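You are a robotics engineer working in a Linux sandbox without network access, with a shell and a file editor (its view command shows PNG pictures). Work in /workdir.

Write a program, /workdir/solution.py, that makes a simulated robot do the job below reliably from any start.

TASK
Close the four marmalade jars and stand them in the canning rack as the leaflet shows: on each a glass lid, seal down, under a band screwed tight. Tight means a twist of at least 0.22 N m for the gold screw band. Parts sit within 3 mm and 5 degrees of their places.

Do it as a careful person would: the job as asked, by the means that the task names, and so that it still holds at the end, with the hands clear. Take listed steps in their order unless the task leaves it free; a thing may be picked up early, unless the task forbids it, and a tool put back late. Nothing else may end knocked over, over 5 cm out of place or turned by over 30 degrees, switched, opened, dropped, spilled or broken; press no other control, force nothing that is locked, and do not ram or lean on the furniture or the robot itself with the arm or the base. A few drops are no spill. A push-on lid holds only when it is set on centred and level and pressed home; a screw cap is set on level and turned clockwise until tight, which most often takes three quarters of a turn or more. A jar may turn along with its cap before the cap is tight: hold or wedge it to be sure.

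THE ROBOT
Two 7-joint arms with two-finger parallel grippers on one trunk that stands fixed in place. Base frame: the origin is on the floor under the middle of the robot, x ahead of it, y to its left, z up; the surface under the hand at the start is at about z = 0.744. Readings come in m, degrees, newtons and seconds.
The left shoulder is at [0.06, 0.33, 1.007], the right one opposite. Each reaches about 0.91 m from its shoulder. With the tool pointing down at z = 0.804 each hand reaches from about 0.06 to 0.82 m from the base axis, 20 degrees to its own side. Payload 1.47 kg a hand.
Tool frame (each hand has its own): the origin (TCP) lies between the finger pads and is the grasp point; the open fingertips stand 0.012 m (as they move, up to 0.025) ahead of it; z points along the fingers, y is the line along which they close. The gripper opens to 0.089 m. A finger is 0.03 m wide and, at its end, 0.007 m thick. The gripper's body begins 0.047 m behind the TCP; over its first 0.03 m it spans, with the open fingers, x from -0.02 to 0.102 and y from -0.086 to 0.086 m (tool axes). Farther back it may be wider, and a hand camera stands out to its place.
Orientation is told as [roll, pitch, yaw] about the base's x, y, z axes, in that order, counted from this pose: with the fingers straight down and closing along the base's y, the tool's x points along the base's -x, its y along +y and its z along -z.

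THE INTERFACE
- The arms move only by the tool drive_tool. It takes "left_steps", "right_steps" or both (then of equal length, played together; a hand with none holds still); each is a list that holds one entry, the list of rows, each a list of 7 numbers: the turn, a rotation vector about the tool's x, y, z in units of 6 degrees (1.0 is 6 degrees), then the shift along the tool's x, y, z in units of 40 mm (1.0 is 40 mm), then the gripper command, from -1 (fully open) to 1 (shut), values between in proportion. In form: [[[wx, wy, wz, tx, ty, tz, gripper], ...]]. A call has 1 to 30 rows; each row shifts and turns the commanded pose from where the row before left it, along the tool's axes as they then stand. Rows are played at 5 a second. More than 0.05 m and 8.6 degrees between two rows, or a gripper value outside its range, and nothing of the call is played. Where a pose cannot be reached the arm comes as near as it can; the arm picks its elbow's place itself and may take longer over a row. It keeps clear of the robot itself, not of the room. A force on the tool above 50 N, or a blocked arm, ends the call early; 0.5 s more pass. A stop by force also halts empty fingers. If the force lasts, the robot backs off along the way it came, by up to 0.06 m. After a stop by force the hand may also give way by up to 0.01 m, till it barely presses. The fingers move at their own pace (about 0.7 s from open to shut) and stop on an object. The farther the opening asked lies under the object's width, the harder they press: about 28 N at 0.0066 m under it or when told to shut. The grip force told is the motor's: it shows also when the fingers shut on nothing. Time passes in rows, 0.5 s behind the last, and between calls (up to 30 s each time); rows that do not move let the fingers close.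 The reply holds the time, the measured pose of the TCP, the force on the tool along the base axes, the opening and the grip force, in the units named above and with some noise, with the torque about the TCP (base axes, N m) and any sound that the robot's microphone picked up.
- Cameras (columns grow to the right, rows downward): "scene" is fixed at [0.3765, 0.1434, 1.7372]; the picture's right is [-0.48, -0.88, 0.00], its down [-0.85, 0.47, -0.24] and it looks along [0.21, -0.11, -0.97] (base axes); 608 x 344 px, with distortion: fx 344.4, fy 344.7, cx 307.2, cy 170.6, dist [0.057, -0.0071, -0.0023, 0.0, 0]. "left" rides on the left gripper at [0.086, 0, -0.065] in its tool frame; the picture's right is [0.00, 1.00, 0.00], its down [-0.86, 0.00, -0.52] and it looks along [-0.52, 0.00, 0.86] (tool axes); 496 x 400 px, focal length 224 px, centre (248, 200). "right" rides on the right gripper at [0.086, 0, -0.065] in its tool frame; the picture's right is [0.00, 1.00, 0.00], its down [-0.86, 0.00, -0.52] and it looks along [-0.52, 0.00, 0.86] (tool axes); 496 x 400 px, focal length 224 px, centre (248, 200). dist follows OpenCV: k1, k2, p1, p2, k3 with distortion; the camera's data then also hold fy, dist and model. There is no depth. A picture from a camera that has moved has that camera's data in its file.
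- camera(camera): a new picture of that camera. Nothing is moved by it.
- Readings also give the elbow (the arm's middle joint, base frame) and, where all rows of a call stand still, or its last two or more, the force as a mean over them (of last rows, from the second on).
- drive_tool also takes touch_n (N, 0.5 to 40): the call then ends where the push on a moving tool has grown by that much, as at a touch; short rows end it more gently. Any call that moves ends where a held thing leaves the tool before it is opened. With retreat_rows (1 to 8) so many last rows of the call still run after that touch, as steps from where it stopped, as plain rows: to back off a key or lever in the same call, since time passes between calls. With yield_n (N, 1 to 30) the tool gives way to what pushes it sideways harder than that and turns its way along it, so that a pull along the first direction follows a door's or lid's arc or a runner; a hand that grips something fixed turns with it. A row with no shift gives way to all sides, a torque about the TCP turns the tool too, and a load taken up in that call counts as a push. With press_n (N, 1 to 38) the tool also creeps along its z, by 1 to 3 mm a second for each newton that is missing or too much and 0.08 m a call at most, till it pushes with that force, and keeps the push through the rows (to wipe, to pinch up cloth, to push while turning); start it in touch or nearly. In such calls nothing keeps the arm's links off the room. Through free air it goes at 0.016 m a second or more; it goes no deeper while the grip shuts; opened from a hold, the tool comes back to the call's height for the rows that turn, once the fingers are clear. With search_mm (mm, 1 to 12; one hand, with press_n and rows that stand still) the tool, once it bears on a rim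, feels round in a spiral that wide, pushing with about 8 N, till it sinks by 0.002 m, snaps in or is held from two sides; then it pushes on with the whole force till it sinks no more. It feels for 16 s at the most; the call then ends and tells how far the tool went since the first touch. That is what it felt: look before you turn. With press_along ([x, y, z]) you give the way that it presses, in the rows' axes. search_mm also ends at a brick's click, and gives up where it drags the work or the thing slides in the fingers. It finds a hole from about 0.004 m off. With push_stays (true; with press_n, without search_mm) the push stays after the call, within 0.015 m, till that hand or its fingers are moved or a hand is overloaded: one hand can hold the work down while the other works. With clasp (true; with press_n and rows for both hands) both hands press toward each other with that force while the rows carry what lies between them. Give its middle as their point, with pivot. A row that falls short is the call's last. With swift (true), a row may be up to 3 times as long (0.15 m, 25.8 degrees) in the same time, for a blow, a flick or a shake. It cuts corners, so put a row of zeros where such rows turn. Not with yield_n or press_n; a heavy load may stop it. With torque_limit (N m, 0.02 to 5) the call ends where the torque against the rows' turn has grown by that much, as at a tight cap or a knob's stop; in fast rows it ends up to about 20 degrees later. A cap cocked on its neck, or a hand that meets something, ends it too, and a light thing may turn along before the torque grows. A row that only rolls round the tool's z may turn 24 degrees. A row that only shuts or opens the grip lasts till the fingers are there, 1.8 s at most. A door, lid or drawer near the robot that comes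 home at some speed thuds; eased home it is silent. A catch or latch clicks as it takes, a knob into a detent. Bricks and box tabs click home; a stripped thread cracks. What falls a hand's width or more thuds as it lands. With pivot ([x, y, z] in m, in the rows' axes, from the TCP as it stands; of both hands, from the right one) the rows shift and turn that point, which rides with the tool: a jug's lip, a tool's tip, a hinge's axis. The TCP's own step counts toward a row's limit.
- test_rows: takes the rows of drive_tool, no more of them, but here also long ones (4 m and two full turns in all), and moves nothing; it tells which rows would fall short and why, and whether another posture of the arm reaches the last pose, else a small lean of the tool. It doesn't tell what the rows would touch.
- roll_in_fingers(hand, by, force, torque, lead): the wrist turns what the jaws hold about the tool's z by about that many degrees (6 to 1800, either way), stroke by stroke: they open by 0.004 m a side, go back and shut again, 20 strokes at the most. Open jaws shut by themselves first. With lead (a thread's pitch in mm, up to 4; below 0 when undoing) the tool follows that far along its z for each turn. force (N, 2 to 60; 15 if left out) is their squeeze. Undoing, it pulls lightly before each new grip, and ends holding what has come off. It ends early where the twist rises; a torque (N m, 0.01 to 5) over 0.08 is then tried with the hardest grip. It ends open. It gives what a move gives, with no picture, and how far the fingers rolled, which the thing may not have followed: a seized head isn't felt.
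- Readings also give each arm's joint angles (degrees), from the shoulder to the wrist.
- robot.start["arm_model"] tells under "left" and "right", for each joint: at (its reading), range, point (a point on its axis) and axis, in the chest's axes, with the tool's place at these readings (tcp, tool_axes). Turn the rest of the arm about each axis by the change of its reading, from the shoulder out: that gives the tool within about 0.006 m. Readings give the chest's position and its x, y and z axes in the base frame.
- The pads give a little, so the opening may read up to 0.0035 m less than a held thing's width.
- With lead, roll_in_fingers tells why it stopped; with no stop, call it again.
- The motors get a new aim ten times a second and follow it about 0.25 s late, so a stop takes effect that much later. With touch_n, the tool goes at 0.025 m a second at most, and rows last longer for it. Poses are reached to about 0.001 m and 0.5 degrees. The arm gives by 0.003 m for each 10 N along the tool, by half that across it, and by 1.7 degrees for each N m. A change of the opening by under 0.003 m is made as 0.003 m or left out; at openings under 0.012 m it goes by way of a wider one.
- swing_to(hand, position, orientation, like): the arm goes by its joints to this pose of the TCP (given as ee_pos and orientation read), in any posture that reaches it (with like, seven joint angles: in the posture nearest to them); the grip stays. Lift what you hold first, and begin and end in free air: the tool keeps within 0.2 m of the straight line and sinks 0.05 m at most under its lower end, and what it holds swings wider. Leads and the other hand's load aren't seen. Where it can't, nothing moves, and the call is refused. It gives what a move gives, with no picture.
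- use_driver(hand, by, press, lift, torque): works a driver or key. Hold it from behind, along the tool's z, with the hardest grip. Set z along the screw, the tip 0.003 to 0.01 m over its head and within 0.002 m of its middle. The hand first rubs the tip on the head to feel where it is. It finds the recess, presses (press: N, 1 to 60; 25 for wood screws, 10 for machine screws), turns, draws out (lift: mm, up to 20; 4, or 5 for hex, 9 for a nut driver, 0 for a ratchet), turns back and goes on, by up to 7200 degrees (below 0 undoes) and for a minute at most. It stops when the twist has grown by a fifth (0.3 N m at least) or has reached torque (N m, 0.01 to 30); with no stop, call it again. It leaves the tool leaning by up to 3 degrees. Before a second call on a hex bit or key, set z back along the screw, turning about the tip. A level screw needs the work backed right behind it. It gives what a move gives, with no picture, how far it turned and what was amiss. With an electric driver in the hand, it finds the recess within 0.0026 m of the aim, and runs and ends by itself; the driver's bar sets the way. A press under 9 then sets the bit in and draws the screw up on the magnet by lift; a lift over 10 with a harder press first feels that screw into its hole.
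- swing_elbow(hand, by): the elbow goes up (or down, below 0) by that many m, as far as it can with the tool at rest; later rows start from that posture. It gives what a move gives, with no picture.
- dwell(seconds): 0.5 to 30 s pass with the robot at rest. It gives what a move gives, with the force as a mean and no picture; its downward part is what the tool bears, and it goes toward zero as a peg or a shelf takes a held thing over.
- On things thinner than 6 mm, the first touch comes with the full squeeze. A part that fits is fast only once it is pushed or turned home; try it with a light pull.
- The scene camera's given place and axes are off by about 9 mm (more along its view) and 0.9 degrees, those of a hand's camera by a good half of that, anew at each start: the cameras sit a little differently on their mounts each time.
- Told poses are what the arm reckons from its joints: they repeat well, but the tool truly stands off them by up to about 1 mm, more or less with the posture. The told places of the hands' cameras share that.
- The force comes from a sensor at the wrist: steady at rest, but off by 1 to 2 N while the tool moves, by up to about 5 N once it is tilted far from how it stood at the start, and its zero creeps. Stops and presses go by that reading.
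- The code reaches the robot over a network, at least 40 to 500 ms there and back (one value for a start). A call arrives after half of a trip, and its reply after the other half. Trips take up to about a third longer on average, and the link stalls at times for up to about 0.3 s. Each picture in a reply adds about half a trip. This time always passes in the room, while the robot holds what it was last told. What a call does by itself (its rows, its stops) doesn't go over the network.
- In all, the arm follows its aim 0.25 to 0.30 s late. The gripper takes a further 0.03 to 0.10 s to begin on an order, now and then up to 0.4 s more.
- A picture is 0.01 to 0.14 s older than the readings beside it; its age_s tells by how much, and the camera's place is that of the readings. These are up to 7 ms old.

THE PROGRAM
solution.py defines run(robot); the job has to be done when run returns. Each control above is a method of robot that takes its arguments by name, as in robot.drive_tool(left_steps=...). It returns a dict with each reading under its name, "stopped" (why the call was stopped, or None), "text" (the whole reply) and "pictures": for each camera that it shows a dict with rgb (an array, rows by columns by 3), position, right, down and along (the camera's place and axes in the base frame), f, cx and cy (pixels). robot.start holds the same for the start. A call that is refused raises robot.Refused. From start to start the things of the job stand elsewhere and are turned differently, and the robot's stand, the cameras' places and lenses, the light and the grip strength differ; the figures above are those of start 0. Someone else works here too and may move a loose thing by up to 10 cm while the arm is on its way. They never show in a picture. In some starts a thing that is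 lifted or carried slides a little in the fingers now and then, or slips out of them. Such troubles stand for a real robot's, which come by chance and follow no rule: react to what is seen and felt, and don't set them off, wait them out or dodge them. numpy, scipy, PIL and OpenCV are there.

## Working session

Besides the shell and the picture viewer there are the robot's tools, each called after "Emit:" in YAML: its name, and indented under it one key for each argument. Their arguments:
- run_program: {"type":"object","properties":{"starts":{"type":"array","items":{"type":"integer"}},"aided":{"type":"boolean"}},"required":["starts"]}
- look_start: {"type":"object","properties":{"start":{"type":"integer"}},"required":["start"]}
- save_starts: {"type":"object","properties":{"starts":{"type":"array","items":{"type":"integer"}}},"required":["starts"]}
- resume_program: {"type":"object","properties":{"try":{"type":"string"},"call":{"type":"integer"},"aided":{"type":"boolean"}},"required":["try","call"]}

Start 0 reads:
time_s: 0.0
left_ee_pos: [0.4413, 0.1399, 0.986]
left_orientation: [0.0, 0.0, 0.0]
left_wrist_force: [0.0, 0.0, 0.0]
left_ft_torque: [0.0, 0.0, 0.0]
left_width: 0.0887
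left_grip_force: 0.0
left_joint angles: [46.3, -9.5, -18.6, 123.5, -3.3, 65.5, -150.7]
left_elbow: [0.0731, 0.3408, 1.3042]
right_ee_pos: [0.3702, -0.1275, 1.0905]
right_orientation: [0.0, 0.0, 0.0]
right_wrist_force: [0.0, 0.0, 0.0]
right_ft_torque: [0.0, 0.0, 0.0]
right_width: 0.0887
right_grip_force: 0.1
right_joint angles: [58.4, -22.4, -20.1, 117.2, -7.6, 84.0, -139.5]
right_elbow: [0.0411, -0.396, 1.297]
chest position: [-0.0, -0.0, 1.007]
chest axes: [[1.0, 0.0, 0.0], [0.0, 1.0, 0.0], [0.0, 0.0, 1.0]]
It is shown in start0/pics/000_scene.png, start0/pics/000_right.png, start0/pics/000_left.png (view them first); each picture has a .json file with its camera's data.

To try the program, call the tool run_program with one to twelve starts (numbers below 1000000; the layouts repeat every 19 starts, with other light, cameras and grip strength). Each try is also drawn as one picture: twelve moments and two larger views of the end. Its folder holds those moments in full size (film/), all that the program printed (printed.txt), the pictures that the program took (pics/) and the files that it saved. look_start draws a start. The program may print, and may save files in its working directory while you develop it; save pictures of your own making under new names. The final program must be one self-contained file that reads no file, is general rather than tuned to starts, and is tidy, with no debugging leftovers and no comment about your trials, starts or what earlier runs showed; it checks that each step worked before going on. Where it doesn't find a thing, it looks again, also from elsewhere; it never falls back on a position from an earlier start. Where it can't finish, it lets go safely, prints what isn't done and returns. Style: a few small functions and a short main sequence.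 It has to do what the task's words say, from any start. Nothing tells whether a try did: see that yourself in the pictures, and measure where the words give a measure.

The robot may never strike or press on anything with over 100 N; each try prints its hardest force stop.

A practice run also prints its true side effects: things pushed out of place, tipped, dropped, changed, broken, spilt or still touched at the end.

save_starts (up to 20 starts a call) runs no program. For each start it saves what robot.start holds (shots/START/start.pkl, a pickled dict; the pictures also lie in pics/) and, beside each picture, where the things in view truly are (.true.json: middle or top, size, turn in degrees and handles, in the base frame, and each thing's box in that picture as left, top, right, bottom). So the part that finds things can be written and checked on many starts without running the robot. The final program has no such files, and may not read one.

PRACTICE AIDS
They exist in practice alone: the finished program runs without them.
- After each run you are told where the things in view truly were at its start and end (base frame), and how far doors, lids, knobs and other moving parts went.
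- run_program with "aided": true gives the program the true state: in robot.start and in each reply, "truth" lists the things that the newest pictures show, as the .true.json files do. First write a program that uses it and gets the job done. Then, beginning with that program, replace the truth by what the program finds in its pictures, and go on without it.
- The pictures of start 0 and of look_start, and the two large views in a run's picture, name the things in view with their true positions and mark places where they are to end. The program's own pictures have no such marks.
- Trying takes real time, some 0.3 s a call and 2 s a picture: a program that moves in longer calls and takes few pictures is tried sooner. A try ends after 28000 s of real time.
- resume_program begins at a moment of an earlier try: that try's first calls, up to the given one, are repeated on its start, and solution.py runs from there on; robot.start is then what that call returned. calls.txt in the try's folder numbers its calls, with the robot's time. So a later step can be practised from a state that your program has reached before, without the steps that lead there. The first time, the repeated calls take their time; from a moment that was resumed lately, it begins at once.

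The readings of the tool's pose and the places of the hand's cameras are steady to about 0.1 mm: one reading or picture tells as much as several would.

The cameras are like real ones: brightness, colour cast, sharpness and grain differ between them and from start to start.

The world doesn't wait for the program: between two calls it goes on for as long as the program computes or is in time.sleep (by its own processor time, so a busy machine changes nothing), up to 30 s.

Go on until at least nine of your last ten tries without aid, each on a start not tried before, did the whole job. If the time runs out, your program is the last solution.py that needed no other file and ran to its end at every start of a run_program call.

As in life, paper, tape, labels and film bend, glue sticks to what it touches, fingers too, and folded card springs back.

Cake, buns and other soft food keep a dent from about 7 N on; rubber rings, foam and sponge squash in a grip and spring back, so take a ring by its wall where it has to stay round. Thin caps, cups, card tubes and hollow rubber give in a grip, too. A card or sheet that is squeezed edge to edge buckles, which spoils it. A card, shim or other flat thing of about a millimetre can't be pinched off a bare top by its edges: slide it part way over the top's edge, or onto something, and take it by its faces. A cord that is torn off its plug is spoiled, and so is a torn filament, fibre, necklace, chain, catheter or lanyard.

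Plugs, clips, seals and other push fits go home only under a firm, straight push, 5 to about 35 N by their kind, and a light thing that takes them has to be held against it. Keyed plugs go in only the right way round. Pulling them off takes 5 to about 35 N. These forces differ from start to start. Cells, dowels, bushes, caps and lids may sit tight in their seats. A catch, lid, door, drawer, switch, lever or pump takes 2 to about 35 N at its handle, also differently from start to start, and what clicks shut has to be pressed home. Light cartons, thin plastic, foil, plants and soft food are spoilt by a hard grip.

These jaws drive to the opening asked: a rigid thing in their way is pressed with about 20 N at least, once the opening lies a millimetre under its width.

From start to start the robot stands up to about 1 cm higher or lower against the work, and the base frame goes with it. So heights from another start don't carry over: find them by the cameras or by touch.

```bash
cd /workdir; ls -laR . | head -50; cat start0/pics/*.json; nproc; free -g
```

```text
.:
total 16
drwxr-xr-x  4 agent agent 4096 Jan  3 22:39 .
drwxr-xr-x 22 root  root  4096 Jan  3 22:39 ..
drwxr-xr-x  2 agent agent 4096 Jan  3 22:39 pics
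drwxr-xr-x  3 agent agent 4096 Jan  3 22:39 start0

./pics:
total 8
drwxr-xr-x 2 agent agent 4096 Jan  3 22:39 .
drwxr-xr-x 4 agent agent 4096 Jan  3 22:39 ..

./start0:
total 12
drwxr-xr-x 3 agent agent 4096 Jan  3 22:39 .
drwxr-xr-x 4 agent agent 4096 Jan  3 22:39 ..
drwxr-xr-x 2 agent agent 4096 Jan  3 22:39 pics

./start0/pics:
total 988
drwxr-xr-x 2 agent agent   4096 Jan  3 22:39 .
drwxr-xr-x 3 agent agent   4096 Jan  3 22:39 ..
-rw-r--r-- 1 agent agent    194 Jan  1  1970 000_left.json
-rw-r--r-- 1 agent agent 308308 Jan  1  1970 000_left.png
-rw-r--r-- 1 agent agent    195 Jan  1  1970 000_right.json
-rw-r--r-- 1 agent agent 316831 Jan  1  1970 000_right.png
-rw-r--r-- 1 agent agent    272 Jan  1  1970 000_scene.json
-rw-r--r-- 1 agent agent 356710 Jan  1  1970 000_scene.png
{"position": [0.355, 0.1398, 1.0511], "right": [0.0004, 1.0, 0.0005], "down": [0.8557, -0.0006, 0.5175], "along": [0.5175, 0.0002, -0.8557], "f": 223.7, "cx": 248.0, "cy": 200.0, "age_s": 0.094}{"position": [0.2853, -0.128, 1.1564], "right": [0.0003, 1.0, 0.0003], "down": [0.8555, -0.0004, 0.5177], "along": [0.5177, 0.0001, -0.8555], "f": 223.7, "cx": 248.0, "cy": 200.0, "age_s": 0.113}{"position": [0.3765, 0.1434, 1.7372], "right": [-0.4819, -0.8762, 0.0], "down": [-0.851, 0.468, -0.2383], "along": [0.2088, -0.1149, -0.9712], "f": 344.4, "cx": 307.2, "cy": 170.6, "fy": 344.7, "dist": [0.057, -0.0071, -0.0023, 0.0, 0], "model": "radial", "age_s": 0.107}2
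               total        used        free      shared  buff/cache   available
Mem:               3           0           3           0           0           3
Swap:              0           0           0
```

View /workdir/start0/pics/000_scene.png

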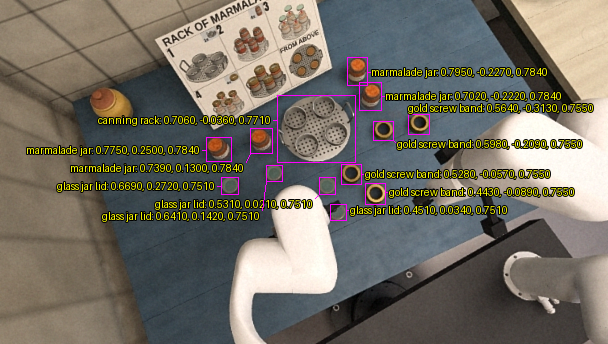

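View /workdir/start0/pics/000_right.png

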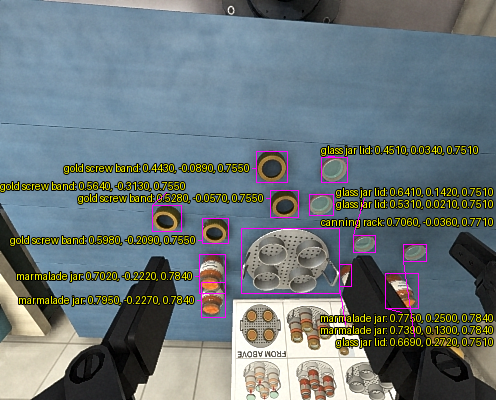

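View /workdir/start0/pics/000_left.png

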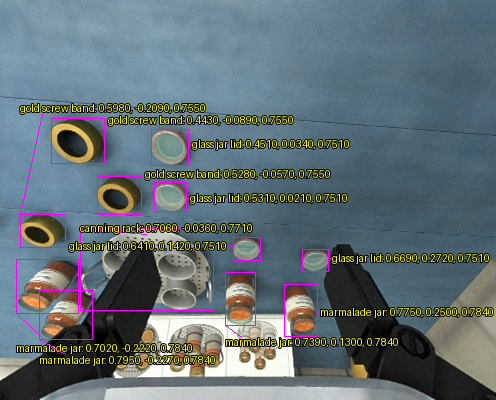

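Emit:
save_starts:
  starts: [0,1,2,3,4,5,6,7,8,9,10,11,12,13,14,15,16,17,18]

```text
shots/0: start.pkl, pics/000_scene.true.json, pics/000_right.true.json, pics/000_left.true.json
shots/1: start.pkl, pics/000_scene.true.json, pics/000_right.true.json, pics/000_left.true.json
shots/2: start.pkl, pics/000_scene.true.json, pics/000_right.true.json, pics/000_left.true.json
shots/3: start.pkl, pics/000_scene.true.json, pics/000_right.true.json, pics/000_left.true.json
shots/4: start.pkl, pics/000_scene.true.json, pics/000_right.true.json, pics/000_left.true.json
shots/5: start.pkl, pics/000_scene.true.json, pics/000_right.true.json, pics/000_left.true.json
shots/6: start.pkl, pics/000_scene.true.json, pics/000_right.true.json, pics/000_left.true.json
shots/7: start.pkl, pics/000_scene.true.json, pics/000_right.true.json, pics/000_left.true.json
shots/8: start.pkl, pics/000_scene.true.json, pics/000_right.true.json, pics/000_left.true.json
shots/9: start.pkl, pics/000_scene.true.json, pics/000_right.true.json, pics/000_left.true.json
shots/10: start.pkl, pics/000_scene.true.json, pics/000_right.true.json, pics/000_left.true.json
shots/11: start.pkl, pics/000_scene.true.json, pics/000_right.true.json, pics/000_left.true.json
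shots/12: start.pkl, pics/000_scene.true.json, pics/000_right.true.json, pics/000_left.true.json
shots/13: start.pkl, pics/000_scene.true.json, pics/000_right.true.json, pics/000_left.true.json
shots/14: start.pkl, pics/000_scene.true.json, pics/000_right.true.json, pics/000_left.true.json
shots/15: start.pkl, pics/000_scene.true.json, pics/000_right.true.json, pics/000_left.true.json
shots/16: start.pkl, pics/000_scene.true.json, pics/000_right.true.json, pics/000_left.true.json
shots/17: start.pkl, pics/000_scene.true.json, pics/000_right.true.json, pics/000_left.true.json
shots/18: start.pkl, pics/000_scene.true.json, pics/000_right.true.json, pics/000_left.true.json
```

```bash
cd /workdir; ls -R shots/0; cat shots/0/pics/000_scene.true.json; python3 -c "
import pickle
d=pickle.load(open('shots/0/start.pkl','rb'))
for k,v in d.items():
    if k=='pictures':
        for c,p in v.items(): print(c,{a:(b if a!='rgb' else b.shape) for a,b in p.items()})
    else: print(k,':',v)
"; python3 -V; pip list 2>/dev/null
```

```text
shots/0:
pics
start.pkl

shots/0/pics:
000_left.json
000_left.png
000_left.true.json
000_right.json
000_right.png
000_right.true.json
000_scene.json
000_scene.png
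000_scene.true.json
{"time_s": 0.0, "things": [{"name": "canning rack", "centre": [0.706, -0.036, 0.771], "size": [0.233, 0.212, 0.054], "yaw": -96.0, "tilt": 0, "foot_top_z": [0.744, 0.798], "box": [277, 95, 355, 162]}, {"name": "marmalade jar", "centre": [0.775, 0.25, 0.784], "size": [0.056, 0.056, 0.08], "yaw": -106.0, "tilt": 0, "foot_top_z": [0.744, 0.824], "box": [206, 137, 231, 161]}, {"name": "glass jar lid", "centre": [0.531, 0.021, 0.751], "size": [0.048, 0.048, 0.014], "yaw": -80.0, "tilt": 0, "foot_top_z": [0.744, 0.758], "box": [319, 177, 335, 194]}, {"name": "marmalade jar", "centre": [0.739, 0.13, 0.784], "size": [0.056, 0.056, 0.08], "yaw": -102.0, "tilt": 0, "foot_top_z": [0.744, 0.824], "box": [250, 128, 272, 153]}, {"name": "glass jar lid", "centre": [0.641, 0.142, 0.751], "size": [0.048, 0.048, 0.014], "yaw": -110.0, "tilt": 0, "foot_top_z": [0.744, 0.758], "box": [266, 165, 282, 181]}, {"name": "marmalade jar", "centre": [0.702, -0.222, 0.784], "size": [0.056, 0.056, 0.08], "yaw": -84.0, "tilt": 0, "foot_top_z": [0.744, 0.824], "box": [359, 82, 381, 110]}, {"name": "glass jar lid", "centre": [0.451, 0.034, 0.751], "size": [0.048, 0.048, 0.014], "yaw": -117.0, "tilt": 0, "foot_top_z": [0.744, 0.758], "box": [330, 204, 346, 220]}, {"name": "marmalade jar", "centre": [0.795, -0.227, 0.784], "size": [0.056, 0.056, 0.08], "yaw": -73.0, "tilt": 0, "foot_top_z": [0.744, 0.824], "box": [347, 57, 367, 85]}, {"name": "glass jar lid", "centre": [0.669, 0.272, 0.751], "size": [0.048, 0.048, 0.014], "yaw": -103.0, "tilt": 0, "foot_top_z": [0.744, 0.758], "box": [221, 177, 238, 194]}, {"name": "gold screw band", "centre": [0.528, -0.057, 0.755], "size": [0.057, 0.057, 0.022], "yaw": -96.0, "tilt": 0, "foot_top_z": [0.744, 0.766], "box": [341, 164, 361, 184]}, {"name":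 "gold screw band", "centre": [0.598, -0.209, 0.755], "size": [0.057, 0.057, 0.022], "yaw": -94.0, "tilt": 0, "foot_top_z": [0.744, 0.766], "box": [373, 121, 393, 140]}, {"name": "gold screw band", "centre": [0.564, -0.313, 0.755], "size": [0.057, 0.057, 0.022], "yaw": -84.0, "tilt": 0, "foot_top_z": [0.744, 0.766], "box": [408, 114, 429, 134]}, {"name": "gold screw band", "centre": [0.443, -0.089, 0.755], "size": [0.057, 0.057, 0.022], "yaw": -77.0, "tilt": 0, "foot_top_z": [0.744, 0.766], "box": [365, 183, 385, 204]}]}stopped : None
text : time_s: 0.0
left_ee_pos: [0.4413, 0.1399, 0.986]
left_orientation: [0.0, 0.0, 0.0]
left_wrist_force: [0.0, 0.0, 0.0]
left_ft_torque: [0.0, 0.0, 0.0]
left_width: 0.0887
left_grip_force: 0.0
left_joint angles: [46.3, -9.5, -18.6, 123.5, -3.3, 65.5, -150.7]
left_elbow: [0.0731, 0.3408, 1.3042]
right_ee_pos: [0.3702, -0.1275, 1.0905]
right_orientation: [0.0, 0.0, 0.0]
right_wrist_force: [0.0, 0.0, 0.0]
right_ft_torque: [0.0, 0.0, 0.0]
right_width: 0.0887
right_grip_force: 0.1
right_joint angles: [58.4, -22.4, -20.1, 117.2, -7.6, 84.0, -139.5]
right_elbow: [0.0411, -0.396, 1.297]
chest position: [-0.0, -0.0, 1.007]
chest axes: [[1.0, 0.0, 0.0], [0.0, 1.0, 0.0], [0.0, 0.0, 1.0]]
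time_s : 0.0
left_ee_pos : [0.4413, 0.1399, 0.986]
left_orientation : [0.0, 0.0, 0.0]
left_wrist_force : [0.0, 0.0, 0.0]
left_ft_torque : [0.0, 0.0, 0.0]
left_width : 0.0887
left_grip_force : 0.0
left_joint angles : [46.3, -9.5, -18.6, 123.5, -3.3, 65.5, -150.7]
left_elbow : [0.0731, 0.3408, 1.3042]
right_ee_pos : [0.3702, -0.1275, 1.0905]
right_orientation : [0.0, 0.0, 0.0]
right_wrist_force : [0.0, 0.0, 0.0]
right_ft_torque : [0.0, 0.0, 0.0]
right_width : 0.0887
right_grip_force : 0.1
right_joint angles : [58.4, -22.4, -20.1, 117.2, -7.6, 84.0, -139.5]
right_elbow : [0.0411, -0.396, 1.297]
chest position : [-0.0, -0.0, 1.007]
chest axes : [[1.0, 0.0, 0.0], [0.0, 1.0, 0.0], [0.0, 0.0, 1.0]]
scene {'position': array([0.3765, 0.1434, 1.7372]), 'right': array([-0.4819, -0.8762,  0.    ]), 'down': array([-0.851 ,  0.468 , -0.2383]), 'along': array([ 0.2088, -0.1149, -0.9712]), 'f': 344.4, 'cx': 307.2, 'cy': 170.6, 'fy': 344.7, 'dist': array([ 0.057 , -0.0071, -0.0023,  0.    ,  0.    ]), 'model': 'radial', 'age_s': 0.107, 'rgb': (344, 608, 3)}
right {'position': array([ 0.2853, -0.128 ,  1.1564]), 'right': array([3.e-04, 1.e+00, 3.e-04]), 'down': array([ 8.555e-01, -4.000e-04,  5.177e-01]), 'along': array([ 5.177e-01,  1.000e-04, -8.555e-01]), 'f': 223.7, 'cx': 248.0, 'cy': 200.0, 'age_s': 0.113, 'rgb': (400, 496, 3)}
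left {'position': array([0.355 , 0.1398, 1.0511]), 'right': array([4.e-04, 1.e+00, 5.e-04]), 'down': array([ 8.557e-01, -6.000e-04,  5.175e-01]), 'along': array([ 5.175e-01,  2.000e-04, -8.557e-01]), 'f': 223.7, 'cx': 248.0, 'cy': 200.0, 'age_s': 0.094, 'rgb': (400, 496, 3)}
arm_model : {'left': {'at': [46.27, -9.47, -18.64, 123.49, -3.33, 65.52, -150.74], 'range': [[-175.0, 175.0], [-116.0, 118.0], [-175.0, 175.0], [-3.0, 181.0], [-175.0, 175.0], [-95.0, 178.0], [-175.0, 175.0]], 'point': [[0.06, 0.33, 0.0], [0.06, 0.33, 0.0], [0.0267, 0.3648, 0.289], [0.0727, 0.341, 0.2972], [0.3749, 0.177, 0.2257], [0.3749, 0.177, 0.2257], [0.4412, 0.1399, 0.1287]], 'axis': [[0.0, 0.0, -1.0], [0.7226, 0.6913, 0.0], [0.1138, -0.1189, -0.9864], [0.4667, 0.8829, -0.0526], [-0.7942, 0.4445, 0.4142], [0.4885, 0.8726, 0.0003], [-0.0002, -0.0002, 1.0]], 'slides': [False, False, False, False, False, False, False], 'tcp': [0.4413, 0.1399, -0.0211], 'tool_axes': [[-1.0, -0.0003, -0.0002], [-0.0003, 1.0, 0.0002], [0.0002, 0.0002, -1.0]]}, 'right': {'at': [58.42, -22.38, -20.08, 117.18, -7.6, 83.99, -139.48], 'range': [[-175.0, 175.0], [-116.0, 118.0], [-175.0, 175.0], [-3.0, 181.0], [-175.0, 175.0], [-95.0, 178.0], [-175.0, 175.0]], 'point': [[0.06, -0.33, 0.0], [0.06, -0.33, 0.0], [0.0016, -0.425, 0.2709], [0.0408, -0.3956, 0.2897], [0.3124, -0.1768, 0.3304], [0.3124, -0.1768, 0.3304], [0.3703, -0.1274, 0.2334]], 'axis': [[0.0, 0.0, 1.0], [-0.8519, 0.5238, 0.0], [-0.1994, -0.3243, 0.9247], [-0.6338, 0.7624, 0.1307], [0.7559, 0.6463, -0.1044], [-0.6499, 0.76, -0.0008], [0.0008, -0.0003, -1.0]], 'slides': [False, False, False, False, False, False, False], 'tcp': [0.3704, -0.1275, 0.0836], 'tool_axes': [[-1.0, -0.0002, -0.0008], [-0.0002, 1.0, -0.0003], [0.0008, -0.0003, -1.0]]}}
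Python 3.13.15
```

```bash
cd /workdir; mkdir -p v; python3 -c "
import cv2,numpy as np
print(cv2.__version__, np.__version__)
import scipy; print(scipy.__version__)
im=cv2.imread('shots/0/pics/000_scene.png')
cv2.imwrite('v/a.png',cv2.resize(im[0:230,140:440],None,fx=4,fy=4,interpolation=cv2.INTER_CUBIC))
ims=[cv2.imread(f'shots/{i}/pics/000_scene.png') for i in range(19)]
print([i.shape for i in ims])
ims=[cv2.resize(i,(608,344)) for i in ims]
cv2.imwrite('v/b.png',np.vstack([np.hstack(ims[i*3+1:i*3+4]) for i in range(3)]))
cv2.imwrite('v/c.png',np.vstack([np.hstack(ims[i*3+10:i*3+13]) for i in range(3)]))
"
python3 -c "
import json,pickle
for i in range(19):
    d=pickle.load(open(f'shots/{i}/start.pkl','rb'))
    print('==',i,d['left_ee_pos'],d['right_ee_pos'],d['left_orientation'],d['right_orientation'],d['pictures']['scene']['position'],d['pictures']['left']['f'],d['pictures']['right']['f'],d['chest position'])
    T={}
    for c in ['scene','left','right']:
        for t in json.load(open(f'shots/{i}/pics/000_{c}.true.json'))['things']:
            T[(t['name'],tuple(t['centre']))]=t
    names=sorted(set(k[0] for k in T))
    for n in names:
        ts=[t for k,t in T.items() if k[0]==n]
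        print(n,ts[0]['size'],ts[0]['foot_top_z'],[(t['centre'][:2],t['yaw'],t['tilt']) for t in ts])
"
```

```text
4.12.0 2.3.5
1.16.1
[(344, 608, 3), (344, 608, 3), (344, 608, 3), (344, 608, 3), (344, 608, 3), (344, 608, 3), (344, 608, 3), (344, 608, 3), (344, 608, 3), (344, 608, 3), (344, 608, 3), (344, 608, 3), (344, 608, 3), (344, 608, 3), (344, 608, 3), (344, 608, 3), (344, 608, 3), (344, 608, 3), (344, 608, 3)]
== 0 [0.4413, 0.1399, 0.986] [0.3702, -0.1275, 1.0905] [0.0, 0.0, 0.0] [0.0, 0.0, 0.0] [0.3765 0.1434 1.7372] 223.7 223.7 [-0.0, -0.0, 1.007]
canning rack [0.233, 0.212, 0.054] [0.744, 0.798] [([0.706, -0.036], -96.0, 0)]
glass jar lid [0.048, 0.048, 0.014] [0.744, 0.758] [([0.531, 0.021], -80.0, 0), ([0.641, 0.142], -110.0, 0), ([0.451, 0.034], -117.0, 0), ([0.669, 0.272], -103.0, 0)]
gold screw band [0.057, 0.057, 0.022] [0.744, 0.766] [([0.528, -0.057], -96.0, 0), ([0.598, -0.209], -94.0, 0), ([0.564, -0.313], -84.0, 0), ([0.443, -0.089], -77.0, 0)]
marmalade jar [0.056, 0.056, 0.08] [0.744, 0.824] [([0.775, 0.25], -106.0, 0), ([0.739, 0.13], -102.0, 0), ([0.702, -0.222], -84.0, 0), ([0.795, -0.227], -73.0, 0)]
== 1 [0.4341, 0.1609, 1.0739] [0.4509, -0.2865, 0.9877] [0.0, 0.0, 0.0] [0.0, 0.0, 0.0] [ 0.4441 -0.1295  1.7513] 223.7 223.7 [0.0002, -0.0001, 1.007]
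canning rack [0.233, 0.212, 0.054] [0.733, 0.788] [([0.709, -0.073], -99.0, 0)]
glass jar lid [0.048, 0.048, 0.014] [0.733, 0.747] [([0.516, -0.003], -103.0, 0), ([0.669, 0.104], -114.0, 0), ([0.569, 0.07], -85.0, 0), ([0.683, 0.235], -64.0, 0)]
gold screw band [0.057, 0.057, 0.022] [0.733, 0.755] [([0.501, -0.097], -102.0, 0), ([0.611, -0.228], -107.0, 0), ([0.59, -0.369], -89.0, 0), ([0.476, -0.181], -85.0, 0)]
marmalade jar [0.056, 0.056, 0.08] [0.733, 0.813] [([0.892, 0.177], -118.0, 0), ([0.77, 0.107], -125.0, 0), ([0.719, -0.259], -89.0, 0), ([0.704, -0.354], -87.0, 0)]
== 2 [0.4041, 0.2259, 1.0698] [0.4271, -0.178, 1.0433] [0.0, 0.0, 0.0] [0.0, 0.0, 0.1] [0.3795 0.1195 1.7552] 223.7 223.7 [-0.0, -0.0001, 1.0071]
canning rack [0.233, 0.212, 0.054] [0.733, 0.787] [([0.691, 0.004], -89.0, 0)]
glass jar lid [0.048, 0.048, 0.014] [0.733, 0.747] [([0.518, 0.033], -74.0, 0), ([0.642, 0.19], -56.0, 0), ([0.527, 0.118], -94.0, 0), ([0.646, 0.313], -63.0, 0)]
gold screw band [0.057, 0.057, 0.022] [0.733, 0.755] [([0.481, -0.05], -89.0, 0), ([0.67, -0.171], -79.0, 0), ([0.601, -0.255], -101.0, 0), ([0.459, -0.131], -100.0, 0)]
marmalade jar [0.056, 0.056, 0.08] [0.733, 0.813] [([0.759, 0.308], -135.0, 0), ([0.727, 0.181], -93.0, 0), ([0.786, -0.173], -58.0, 0), ([0.753, -0.31], -83.0, 0)]
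== 3 [0.4357, 0.1559, 1.0431] [0.4668, -0.3046, 0.9754] [0.0, 0.0, -0.1] [0.0, 0.0, -0.1] [ 0.4236 -0.0321  1.7749] 223.7 223.7 [0.0001, 0.0001, 1.0071]
canning rack [0.233, 0.212, 0.054] [0.732, 0.787] [([0.683, -0.048], -85.0, 0)]
glass jar lid [0.048, 0.048, 0.014] [0.732, 0.746] [([0.516, -0.006], -110.0, 0), ([0.566, 0.14], -106.0, 0), ([0.401, -0.035], -85.0, 0), ([0.599, 0.21], -87.0, 0)]
gold screw band [0.057, 0.057, 0.022] [0.732, 0.754] [([0.479, -0.086], -81.0, 0), ([0.577, -0.219], -89.0, 0), ([0.587, -0.3], -111.0, 0), ([0.473, -0.227], -92.0, 0)]
marmalade jar [0.056, 0.056, 0.08] [0.732, 0.812] [([0.779, 0.241], -73.0, 0), ([0.691, 0.157], -107.0, 0), ([0.699, -0.222], -100.0, 0), ([0.712, -0.338], -84.0, 0)]
== 4 [0.4076, 0.2187, 1.0777] [0.4406, -0.1414, 1.0521] [0.0, 0.1, 0.0] [0.0, 0.0, 0.0] [0.378  0.0777 1.8097] 223.7 223.7 [-0.0002, -0.0001, 1.007]
canning rack [0.233, 0.212, 0.054] [0.742, 0.796] [([0.654, -0.016], -92.0, 0)]
glass jar lid [0.048, 0.048, 0.014] [0.742, 0.756] [([0.497, 0.009], -72.0, 0), ([0.635, 0.148], -90.0, 0), ([0.473, 0.112], -111.0, 0), ([0.526, 0.234], -117.0, 0)]
gold screw band [0.057, 0.057, 0.022] [0.742, 0.764] [([0.451, -0.071], -98.0, 0), ([0.596, -0.202], -85.0, 0), ([0.616, -0.353], -68.0, 0), ([0.493, -0.186], -66.0, 0)]
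marmalade jar [0.056, 0.056, 0.08] [0.742, 0.822] [([0.753, 0.262], -125.0, 0), ([0.754, 0.175], -86.0, 0), ([0.708, -0.214], -91.0, 0), ([0.775, -0.339], -49.0, 0)]
== 5 [0.4354, 0.1565, 1.0038] [0.4179, -0.1996, 1.0288] [0.0, 0.0, 0.0] [0.0, -0.1, -0.1] [ 0.4222 -0.1965  1.7732] 223.7 223.7 [0.0001, 0.0, 1.007]
canning rack [0.233, 0.212, 0.054] [0.747, 0.802] [([0.674, -0.013], -93.0, 0)]
glass jar lid [0.048, 0.048, 0.014] [0.747, 0.761] [([0.512, 0.06], -86.0, 0), ([0.617, 0.188], -99.0, 0), ([0.43, 0.076], -100.0, 0), ([0.505, 0.152], -96.0, 0)]
gold screw band [0.057, 0.057, 0.022] [0.747, 0.769] [([0.455, -0.045], -108.0, 0), ([0.607, -0.196], -70.0, 0), ([0.594, -0.311], -105.0, 0), ([0.522, -0.229], -83.0, 0)]
marmalade jar [0.056, 0.056, 0.08] [0.747, 0.827] [([0.799, 0.281], -107.0, 0), ([0.741, 0.165], -130.0, 0), ([0.699, -0.187], -91.0, 0), ([0.775, -0.281], -66.0, 0)]
== 6 [0.4198, 0.1947, 1.0261] [0.4293, -0.1731, 1.0071] [0.0, 0.0, 0.0] [0.0, 0.0, 0.0] [0.4456 0.037  1.7582] 223.7 223.7 [0.0002, -0.0001, 1.007]
canning rack [0.233, 0.212, 0.054] [0.749, 0.803] [([0.71, -0.045], -96.0, 0)]
glass jar lid [0.048, 0.048, 0.014] [0.749, 0.763] [([0.546, 0.013], -104.0, 0), ([0.7, 0.14], -102.0, 0), ([0.563, 0.183], -102.0, 0), ([0.634, 0.179], -103.0, 0)]
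gold screw band [0.057, 0.057, 0.022] [0.749, 0.771] [([0.49, -0.064], -91.0, 0), ([0.616, -0.219], -109.0, 0), ([0.597, -0.305], -96.0, 0), ([0.502, -0.21], -96.0, 0)]
marmalade jar [0.056, 0.056, 0.08] [0.749, 0.829] [([0.757, 0.239], -112.0, 0), ([0.781, 0.129], -124.0, 0), ([0.722, -0.223], -85.0, 0), ([0.696, -0.349], -75.0, 0)]
== 7 [0.3638, 0.1436, 1.0961] [0.4188, -0.1968, 1.0377] [0.0, 0.0, 0.0] [0.0, 0.0, 0.0] [0.4286 0.0948 1.7707] 223.7 223.7 [0.0001, 0.0, 1.0072]
canning rack [0.233, 0.212, 0.054] [0.748, 0.803] [([0.697, -0.007], -93.0, 0)]
glass jar lid [0.048, 0.048, 0.014] [0.748, 0.762] [([0.515, 0.027], -93.0, 0), ([0.632, 0.177], -84.0, 0), ([0.538, 0.18], -64.0, 0), ([0.749, 0.272], -128.0, 0)]
gold screw band [0.057, 0.057, 0.022] [0.748, 0.77] [([0.531, -0.051], -82.0, 0), ([0.668, -0.194], -77.0, 0), ([0.625, -0.307], -114.0, 0), ([0.567, -0.18], -79.0, 0)]
marmalade jar [0.056, 0.056, 0.08] [0.748, 0.828] [([0.858, 0.235], -106.0, 0), ([0.745, 0.174], -116.0, 0), ([0.765, -0.2], -80.0, 0), ([0.793, -0.3], -62.0, 0)]
== 8 [0.4431, 0.1354, 1.0261] [0.4368, -0.2738, 1.048] [0.1, 0.0, 0.0] [0.0, 0.0, 0.1] [ 0.4475 -0.0034  1.7485] 223.7 223.7 [-0.0, 0.0001, 1.007]
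canning rack [0.233, 0.212, 0.054] [0.735, 0.79] [([0.713, -0.091], -83.0, 0)]
glass jar lid [0.048, 0.048, 0.014] [0.735, 0.75] [([0.5, -0.064], -67.0, 0), ([0.607, 0.064], -87.0, 0), ([0.537, 0.027], -97.0, 0), ([0.497, 0.13], -104.0, 0)]
gold screw band [0.057, 0.057, 0.022] [0.735, 0.757] [([0.543, -0.136], -83.0, 0), ([0.704, -0.272], -79.0, 0), ([0.628, -0.394], -91.0, 0), ([0.458, -0.183], -95.0, 0)]
marmalade jar [0.056, 0.056, 0.08] [0.735, 0.815] [([0.781, 0.169], -72.0, 0), ([0.694, 0.103], -96.0, 0), ([0.786, -0.271], -69.0, 0), ([0.755, -0.423], -83.0, 0)]
== 9 [0.4194, 0.1961, 1.0946] [0.3581, -0.1583, 1.0855] [0.0, -0.1, 0.0] [0.0, 0.1, 0.0] [ 0.3338 -0.214   1.6925] 223.7 223.7 [-0.0001, -0.0, 1.0072]
canning rack [0.233, 0.212, 0.054] [0.746, 0.8] [([0.69, 0.023], -96.0, 0)]
glass jar lid [0.048, 0.048, 0.014] [0.746, 0.76] [([0.52, 0.077], -103.0, 0), ([0.674, 0.193], -85.0, 0), ([0.55, 0.241], -121.0, 0), ([0.63, 0.29], -94.0, 0)]
gold screw band [0.057, 0.057, 0.022] [0.746, 0.768] [([0.515, -0.038], -87.0, 0), ([0.654, -0.156], -110.0, 0), ([0.623, -0.282], -111.0, 0), ([0.53, -0.165], -117.0, 0)]
marmalade jar [0.056, 0.056, 0.08] [0.746, 0.826] [([0.727, 0.338], -80.0, 0), ([0.774, 0.224], -125.0, 0), ([0.784, -0.17], -83.0, 0), ([0.723, -0.268], -104.0, 0)]
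== 10 [0.4235, 0.1864, 1.0798] [0.456, -0.2286, 1.0728] [0.0, 0.1, -0.1] [0.0, 0.0, 0.0] [0.3851 0.1297 1.7841] 223.7 223.7 [-0.0002, -0.0001, 1.007]
canning rack [0.233, 0.212, 0.054] [0.736, 0.791] [([0.665, -0.023], -89.0, 0)]
glass jar lid [0.048, 0.048, 0.014] [0.736, 0.751] [([0.493, 0.006], -79.0, 0), ([0.655, 0.162], -98.0, 0), ([0.5, 0.083], -91.0, 0), ([0.557, 0.284], -109.0, 0)]
gold screw band [0.057, 0.057, 0.022] [0.736, 0.758] [([0.467, -0.069], -97.0, 0), ([0.623, -0.2], -87.0, 0), ([0.611, -0.299], -65.0, 0), ([0.539, -0.209], -94.0, 0)]
marmalade jar [0.056, 0.056, 0.08] [0.736, 0.816] [([0.747, 0.257], -84.0, 0), ([0.75, 0.149], -127.0, 0), ([0.715, -0.206], -80.0, 0), ([0.784, -0.318], -55.0, 0)]
== 11 [0.3535, 0.1687, 1.0952] [0.4431, -0.1338, 1.0215] [0.1, 0.0, 0.0] [0.0, 0.0, -0.1] [0.4211 0.0668 1.7581] 223.7 223.7 [-0.0002, 0.0, 1.007]
canning rack [0.233, 0.212, 0.054] [0.746, 0.801] [([0.694, -0.012], -97.0, 0)]
glass jar lid [0.048, 0.048, 0.014] [0.746, 0.76] [([0.512, 0.05], -125.0, 0), ([0.603, 0.175], -89.0, 0), ([0.517, 0.149], -111.0, 0), ([0.563, 0.256], -113.0, 0)]
gold screw band [0.057, 0.057, 0.022] [0.746, 0.768] [([0.507, -0.046], -114.0, 0), ([0.596, -0.176], -95.0, 0), ([0.577, -0.272], -112.0, 0), ([0.493, -0.167], -74.0, 0)]
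marmalade jar [0.056, 0.056, 0.08] [0.746, 0.826] [([0.84, 0.271], -97.0, 0), ([0.731, 0.184], -77.0, 0), ([0.727, -0.19], -73.0, 0), ([0.719, -0.305], -76.0, 0)]
== 12 [0.4258, 0.18, 1.0245] [0.4405, -0.1428, 1.0383] [0.1, 0.0, 0.0] [0.0, 0.0, 0.0] [0.3939 0.0528 1.7793] 223.7 223.7 [0.0001, -0.0001, 1.0069]
canning rack [0.233, 0.212, 0.054] [0.739, 0.794] [([0.682, 0.009], -95.0, 0)]
glass jar lid [0.048, 0.048, 0.014] [0.739, 0.754] [([0.489, 0.033], -90.0, 0), ([0.647, 0.198], -99.0, 0), ([0.49, 0.104], -86.0, 0), ([0.553, 0.196], -84.0, 0)]
gold screw band [0.057, 0.057, 0.022] [0.739, 0.761] [([0.486, -0.044], -100.0, 0), ([0.628, -0.175], -69.0, 0), ([0.611, -0.283], -116.0, 0), ([0.499, -0.19], -79.0, 0)]
marmalade jar [0.056, 0.056, 0.08] [0.739, 0.819] [([0.661, 0.32], -82.0, 0), ([0.722, 0.219], -78.0, 0), ([0.739, -0.167], -95.0, 0), ([0.792, -0.262], -90.0, 0)]
== 13 [0.4231, 0.1886, 1.0674] [0.4337, -0.1621, 1.0339] [0.0, 0.0, 0.0] [0.1, -0.1, 0.0] [0.4241 0.1783 1.7191] 223.7 223.7 [0.0, -0.0, 1.0068]
canning rack [0.233, 0.212, 0.054] [0.733, 0.787] [([0.697, -0.041], -91.0, 0)]
glass jar lid [0.048, 0.048, 0.014] [0.733, 0.747] [([0.544, 0.026], -108.0, 0), ([0.629, 0.165], -81.0, 0), ([0.461, 0.118], -84.0, 0), ([0.558, 0.223], -87.0, 0)]
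gold screw band [0.057, 0.057, 0.022] [0.733, 0.755] [([0.465, -0.031], -97.0, 0), ([0.598, -0.207], -88.0, 0), ([0.509, -0.303], -62.0, 0), ([0.485, -0.173], -126.0, 0)]
marmalade jar [0.056, 0.056, 0.08] [0.733, 0.813] [([0.711, 0.252], -139.0, 0), ([0.733, 0.133], -94.0, 0), ([0.685, -0.212], -72.0, 0), ([0.688, -0.334], -101.0, 0)]
== 14 [0.4271, 0.1776, 1.0055] [0.4167, -0.1996, 1.0788] [0.0, 0.0, -0.1] [0.0, -0.1, 0.0] [0.4133 0.2261 1.7134] 223.7 223.7 [0.0, -0.0002, 1.007]
canning rack [0.233, 0.212, 0.054] [0.736, 0.79] [([0.724, -0.065], -82.0, 0)]
glass jar lid [0.048, 0.048, 0.014] [0.736, 0.75] [([0.544, -0.002], -70.0, 0), ([0.731, 0.113], -83.0, 0), ([0.459, 0.02], -64.0, 0), ([0.537, 0.194], -96.0, 0)]
gold screw band [0.057, 0.057, 0.022] [0.736, 0.758] [([0.523, -0.118], -60.0, 0), ([0.628, -0.246], -75.0, 0), ([0.518, -0.301], -78.0, 0), ([0.541, -0.201], -87.0, 0)]
marmalade jar [0.056, 0.056, 0.08] [0.736, 0.816] [([0.73, 0.243], -79.0, 0), ([0.829, 0.117], -106.0, 0), ([0.734, -0.255], -91.0, 0), ([0.757, -0.374], -90.0, 0)]
== 15 [0.436, 0.155, 1.0019] [0.4103, -0.2145, 1.0219] [0.0, 0.0, 0.0] [0.0, 0.0, 0.0] [ 0.5169 -0.1744  1.7803] 223.7 223.7 [-0.0001, 0.0001, 1.0069]
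canning rack [0.233, 0.212, 0.054] [0.738, 0.793] [([0.74, -0.055], -88.0, 0)]
glass jar lid [0.048, 0.048, 0.014] [0.738, 0.752] [([0.572, -0.033], -105.0, 0), ([0.707, 0.111], -74.0, 0), ([0.584, 0.148], -103.0, 0), ([0.651, 0.232], -85.0, 0)]
gold screw band [0.057, 0.057, 0.022] [0.738, 0.76] [([0.569, -0.119], -93.0, 0), ([0.723, -0.236], -92.0, 0), ([0.603, -0.285], -54.0, 0), ([0.587, -0.198], -85.0, 0)]
marmalade jar [0.056, 0.056, 0.08] [0.738, 0.818] [([0.775, 0.22], -98.0, 0), ([0.8, 0.127], -93.0, 0), ([0.82, -0.226], -71.0, 0), ([0.863, -0.36], -44.0, 0)]
== 16 [0.4109, 0.2135, 1.0937] [0.4134, -0.2078, 1.0799] [0.0, 0.0, -0.2] [-0.1, 0.0, 0.0] [0.2514 0.0506 1.7417] 223.7 223.7 [-0.0, -0.0001, 1.0071]
canning rack [0.233, 0.212, 0.054] [0.745, 0.8] [([0.68, -0.015], -90.0, 0)]
glass jar lid [0.048, 0.048, 0.014] [0.745, 0.76] [([0.478, 0.045], -106.0, 0), ([0.606, 0.152], -75.0, 0), ([0.52, 0.152], -99.0, 0), ([0.526, 0.266], -89.0, 0)]
gold screw band [0.057, 0.057, 0.022] [0.745, 0.767] [([0.501, -0.034], -89.0, 0), ([0.625, -0.19], -111.0, 0), ([0.598, -0.275], -88.0, 0), ([0.496, -0.188], -52.0, 0)]
marmalade jar [0.056, 0.056, 0.08] [0.745, 0.825] [([0.695, 0.289], -96.0, 0), ([0.707, 0.196], -115.0, 0), ([0.747, -0.182], -78.0, 0), ([0.803, -0.277], -92.0, 0)]
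== 17 [0.4436, 0.1283, 0.9854] [0.4709, -0.1705, 1.0257] [0.1, 0.1, -0.2] [0.0, 0.0, 0.0] [ 0.2836 -0.0466  2.1189] 223.7 223.7 [-0.0001, -0.0001, 1.0071]
canning rack [0.233, 0.212, 0.054] [0.736, 0.791] [([0.656, -0.007], -89.0, 0)]
glass jar lid [0.048, 0.048, 0.014] [0.736, 0.751] [([0.5, 0.026], -80.0, 0), ([0.592, 0.17], -102.0, 0), ([0.406, -0.003], -60.0, 0), ([0.468, 0.151], -60.0, 0)]
gold screw band [0.057, 0.057, 0.022] [0.736, 0.758] [([0.502, -0.056], -85.0, 0), ([0.676, -0.198], -75.0, 0), ([0.555, -0.299], -79.0, 0), ([0.498, -0.184], -115.0, 0)]
marmalade jar [0.056, 0.056, 0.08] [0.736, 0.816] [([0.788, 0.276], -92.0, 0), ([0.691, 0.178], -129.0, 0), ([0.766, -0.188], -106.0, 0), ([0.713, -0.286], -87.0, 0)]
== 18 [0.4887, 0.1173, 1.0034] [0.4906, -0.2621, 1.007] [0.0, 0.0, 0.0] [-0.1, -0.2, 0.0] [ 0.2365 -0.0735  1.7378] 223.7 223.7 [0.0001, 0.0001, 1.0069]
canning rack [0.233, 0.212, 0.054] [0.744, 0.799] [([0.728, -0.102], -99.0, 0)]
glass jar lid [0.048, 0.048, 0.014] [0.744, 0.758] [([0.525, -0.047], -106.0, 0), ([0.644, 0.094], -99.0, 0), ([0.506, 0.034], -73.0, 0), ([0.573, 0.152], -72.0, 0)]
gold screw band [0.057, 0.057, 0.022] [0.744, 0.766] [([0.522, -0.141], -72.0, 0), ([0.646, -0.27], -94.0, 0), ([0.559, -0.322], -106.0, 0), ([0.498, -0.229], -75.0, 0)]
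marmalade jar [0.056, 0.056, 0.08] [0.744, 0.824] [([0.865, 0.177], -121.0, 0), ([0.737, 0.116], -127.0, 0), ([0.795, -0.299], -72.0, 0), ([0.794, -0.413], -75.0, 0)]
```

View /workdir/v/a.png

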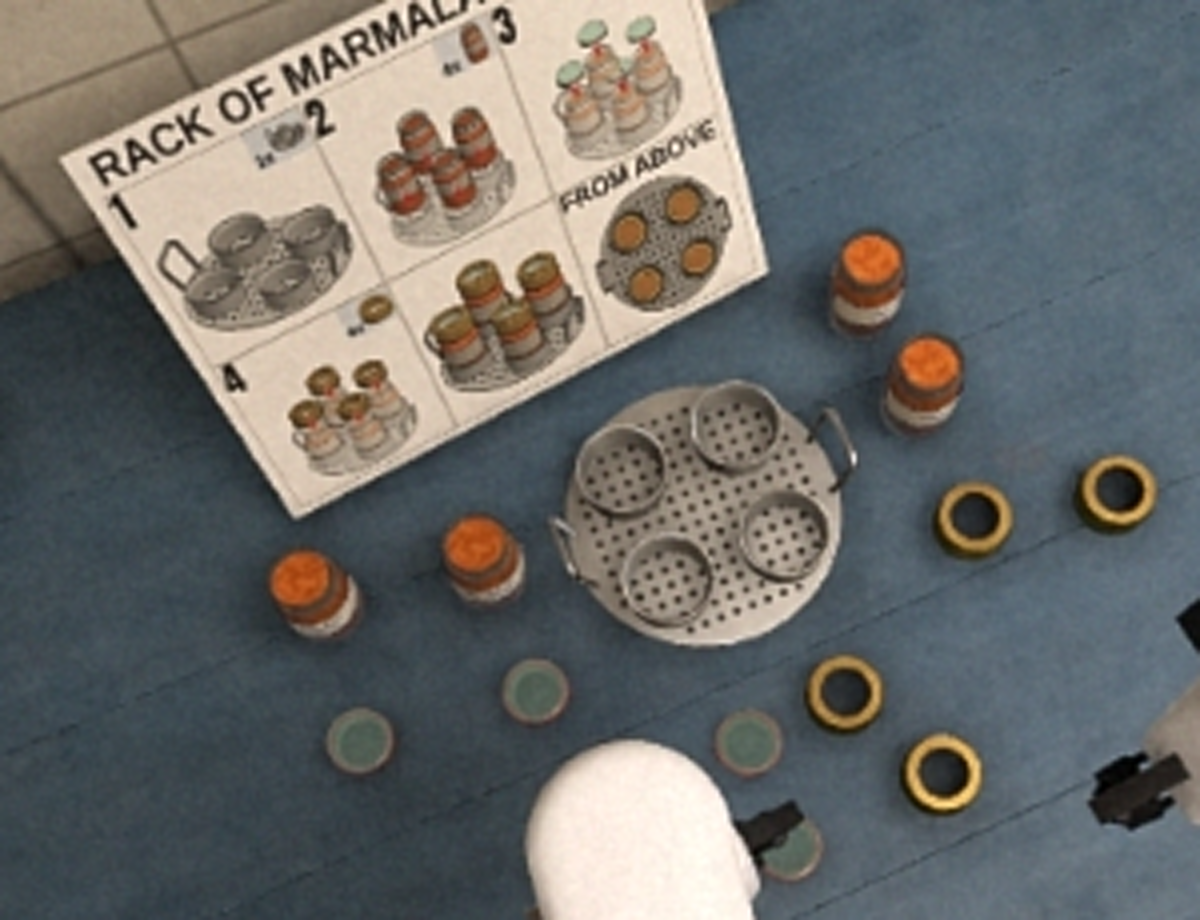

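View /workdir/v/b.png

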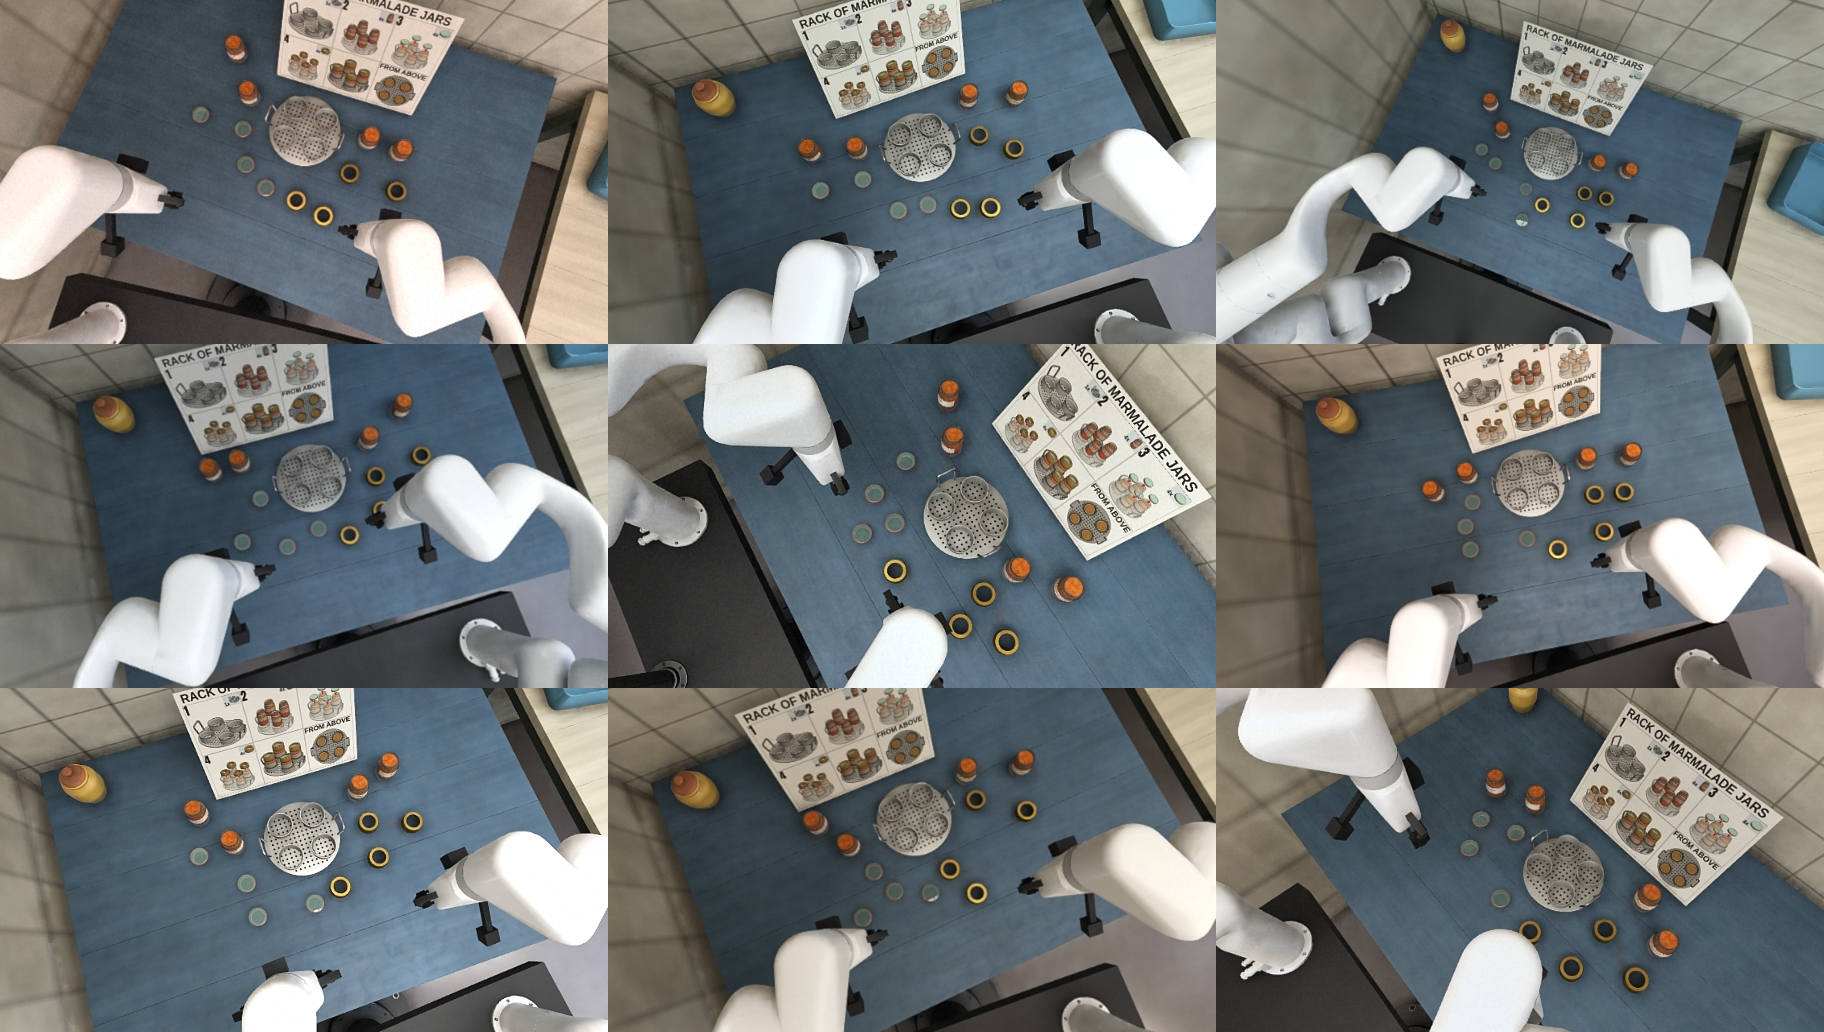

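```bash
cd /workdir; cat > lib0.py <<'EOF'
import numpy as np, cv2, pickle
from scipy.spatial.transform import Rotation as Rot
R0 = np.diag([-1., 1., -1.])
def ori(r=0,p=0,y=0): return Rot.from_euler('xyz',[r,p,y],degrees=True).as_matrix()@R0
def gcmd(w): return float(np.clip(1-2*w/0.089,-1,1))
class Bot:
    def __init__(s,robot):
        s.r=robot; s.last=robot.start; s.n=0
        s.g={h:(1. if s.last[h+'_grip_force']>5 else gcmd(s.last[h+'_width'])) for h in('left','right')}
    def pose(s,h): return np.array(s.last[h+'_ee_pos']), ori(*s.last[h+'_orientation'])
    def rows(s,h,targets,step=0.045,ang=8.,start=None):
        p,R=start or s.pose(h); out=[]
        for q,Q in targets:
            q=np.array(q,float); Q=R if Q is None else Q
            rv=Rot.from_matrix(R.T@Q).as_rotvec()
            n=int(max(1,np.ceil(np.linalg.norm(q-p)/step),np.ceil(np.degrees(np.linalg.norm(rv))/ang)))
            d=(q-p)/n
            for i in range(n):
                out.append([*(np.degrees(rv)/n/6),*(R.T@d/0.04),s.g[h]])
                R=R@Rot.from_rotvec(rv/n).as_matrix()
            p=q
        return [[float(v) for v in r] for r in out]
    def play(s,h,rows,**k):
        for i in range(0,len(rows),30):
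            s.last=s.r.drive_tool(**{h+'_steps':[rows[i:i+30]]},**k)
            if s.last['stopped']: print('STOP',s.last['stopped']); break
        return s.last
    def move(s,h,q,Q=None,step=0.045,ang=8.,**k):
        return s.play(h,s.rows(h,[(q,Q)],step,ang),**k)
    def grip(s,h,w):
        s.g[h]=gcmd(w); return s.play(h,[[0,0,0,0,0,0,s.g[h]]])
    def still(s,h,n=3,**k): return s.play(h,[[0,0,0,0,0,0,s.g[h]]]*n,**k)
    def shot(s,c,tag=''):
        r=s.r.camera(camera=c); s.n+=1
        pickle.dump({'r':r,'last':{k:v for k,v in s.last.items() if k!='pictures'}},open(f'shot_{s.n:03d}_{c}_{tag}.pkl','wb'))
        return r
    def show(s,h,tag=''):
        L=s.last; print(tag,h,'t',L['time_s'],L[h+'_ee_pos'],L[h+'_orientation'],'F',L[h+'_wrist_force'],'T',L[h+'_ft_torque'],'w',L[h+'_width'],L[h+'_grip_force'],'q',L[h+'_joint angles'],L['stopped'])
EOF
cat > e1.py <<'EOF'
def run(robot):
    b=Bot(robot)
    print(robot.start.get('truth'))
    b.move('left',[0.45,0.3,1.0])
    print(b.last['text'], list(b.last.keys()), list(b.last['pictures'].keys()))
    h='right'
    b.move(h,[0.72,-0.06,0.98],ori(0,-20,0)); b.show(h); r=b.shot(h,'leaf'); print(r['text'],list(r.keys()))
    b.move(h,[0.82,-0.12,0.96],ori(0,-25,0)); b.show(h); b.shot(h,'leaf')
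    b.move(h,[0.82,0.02,0.96],ori(0,-25,0)); b.show(h); b.shot(h,'leaf')
    b.move(h,[0.70,-0.036,0.87],ori(0,0,0)); b.show(h); b.shot(h,'rack')
    b.move(h,[0.70,-0.222,0.87],ori(0,0,0)); b.show(h); b.shot(h,'jar')
    b.move(h,[0.598,-0.209,0.87],ori(0,0,0)); b.move(h,[0.598,-0.209,0.80],ori(0,0,0)); b.show(h); b.shot(h,'band')
    b.move(h,[0.531,0.021,0.83],ori(0,0,0)); b.show(h); b.shot(h,'lid')
    b.move(h,[0.531,0.021,0.775],ori(0,0,0)); b.show(h); b.shot(h,'lid')
    b.move(h,[0.531,0.021,0.9],ori(0,0,0))
    print(robot.test_rows(right_steps=[b.rows(h,[([0.89,0.177,0.8],ori())],step=1)]))
EOF
cat lib0.py e1.py > solution.py
```

```text
(no output)
```

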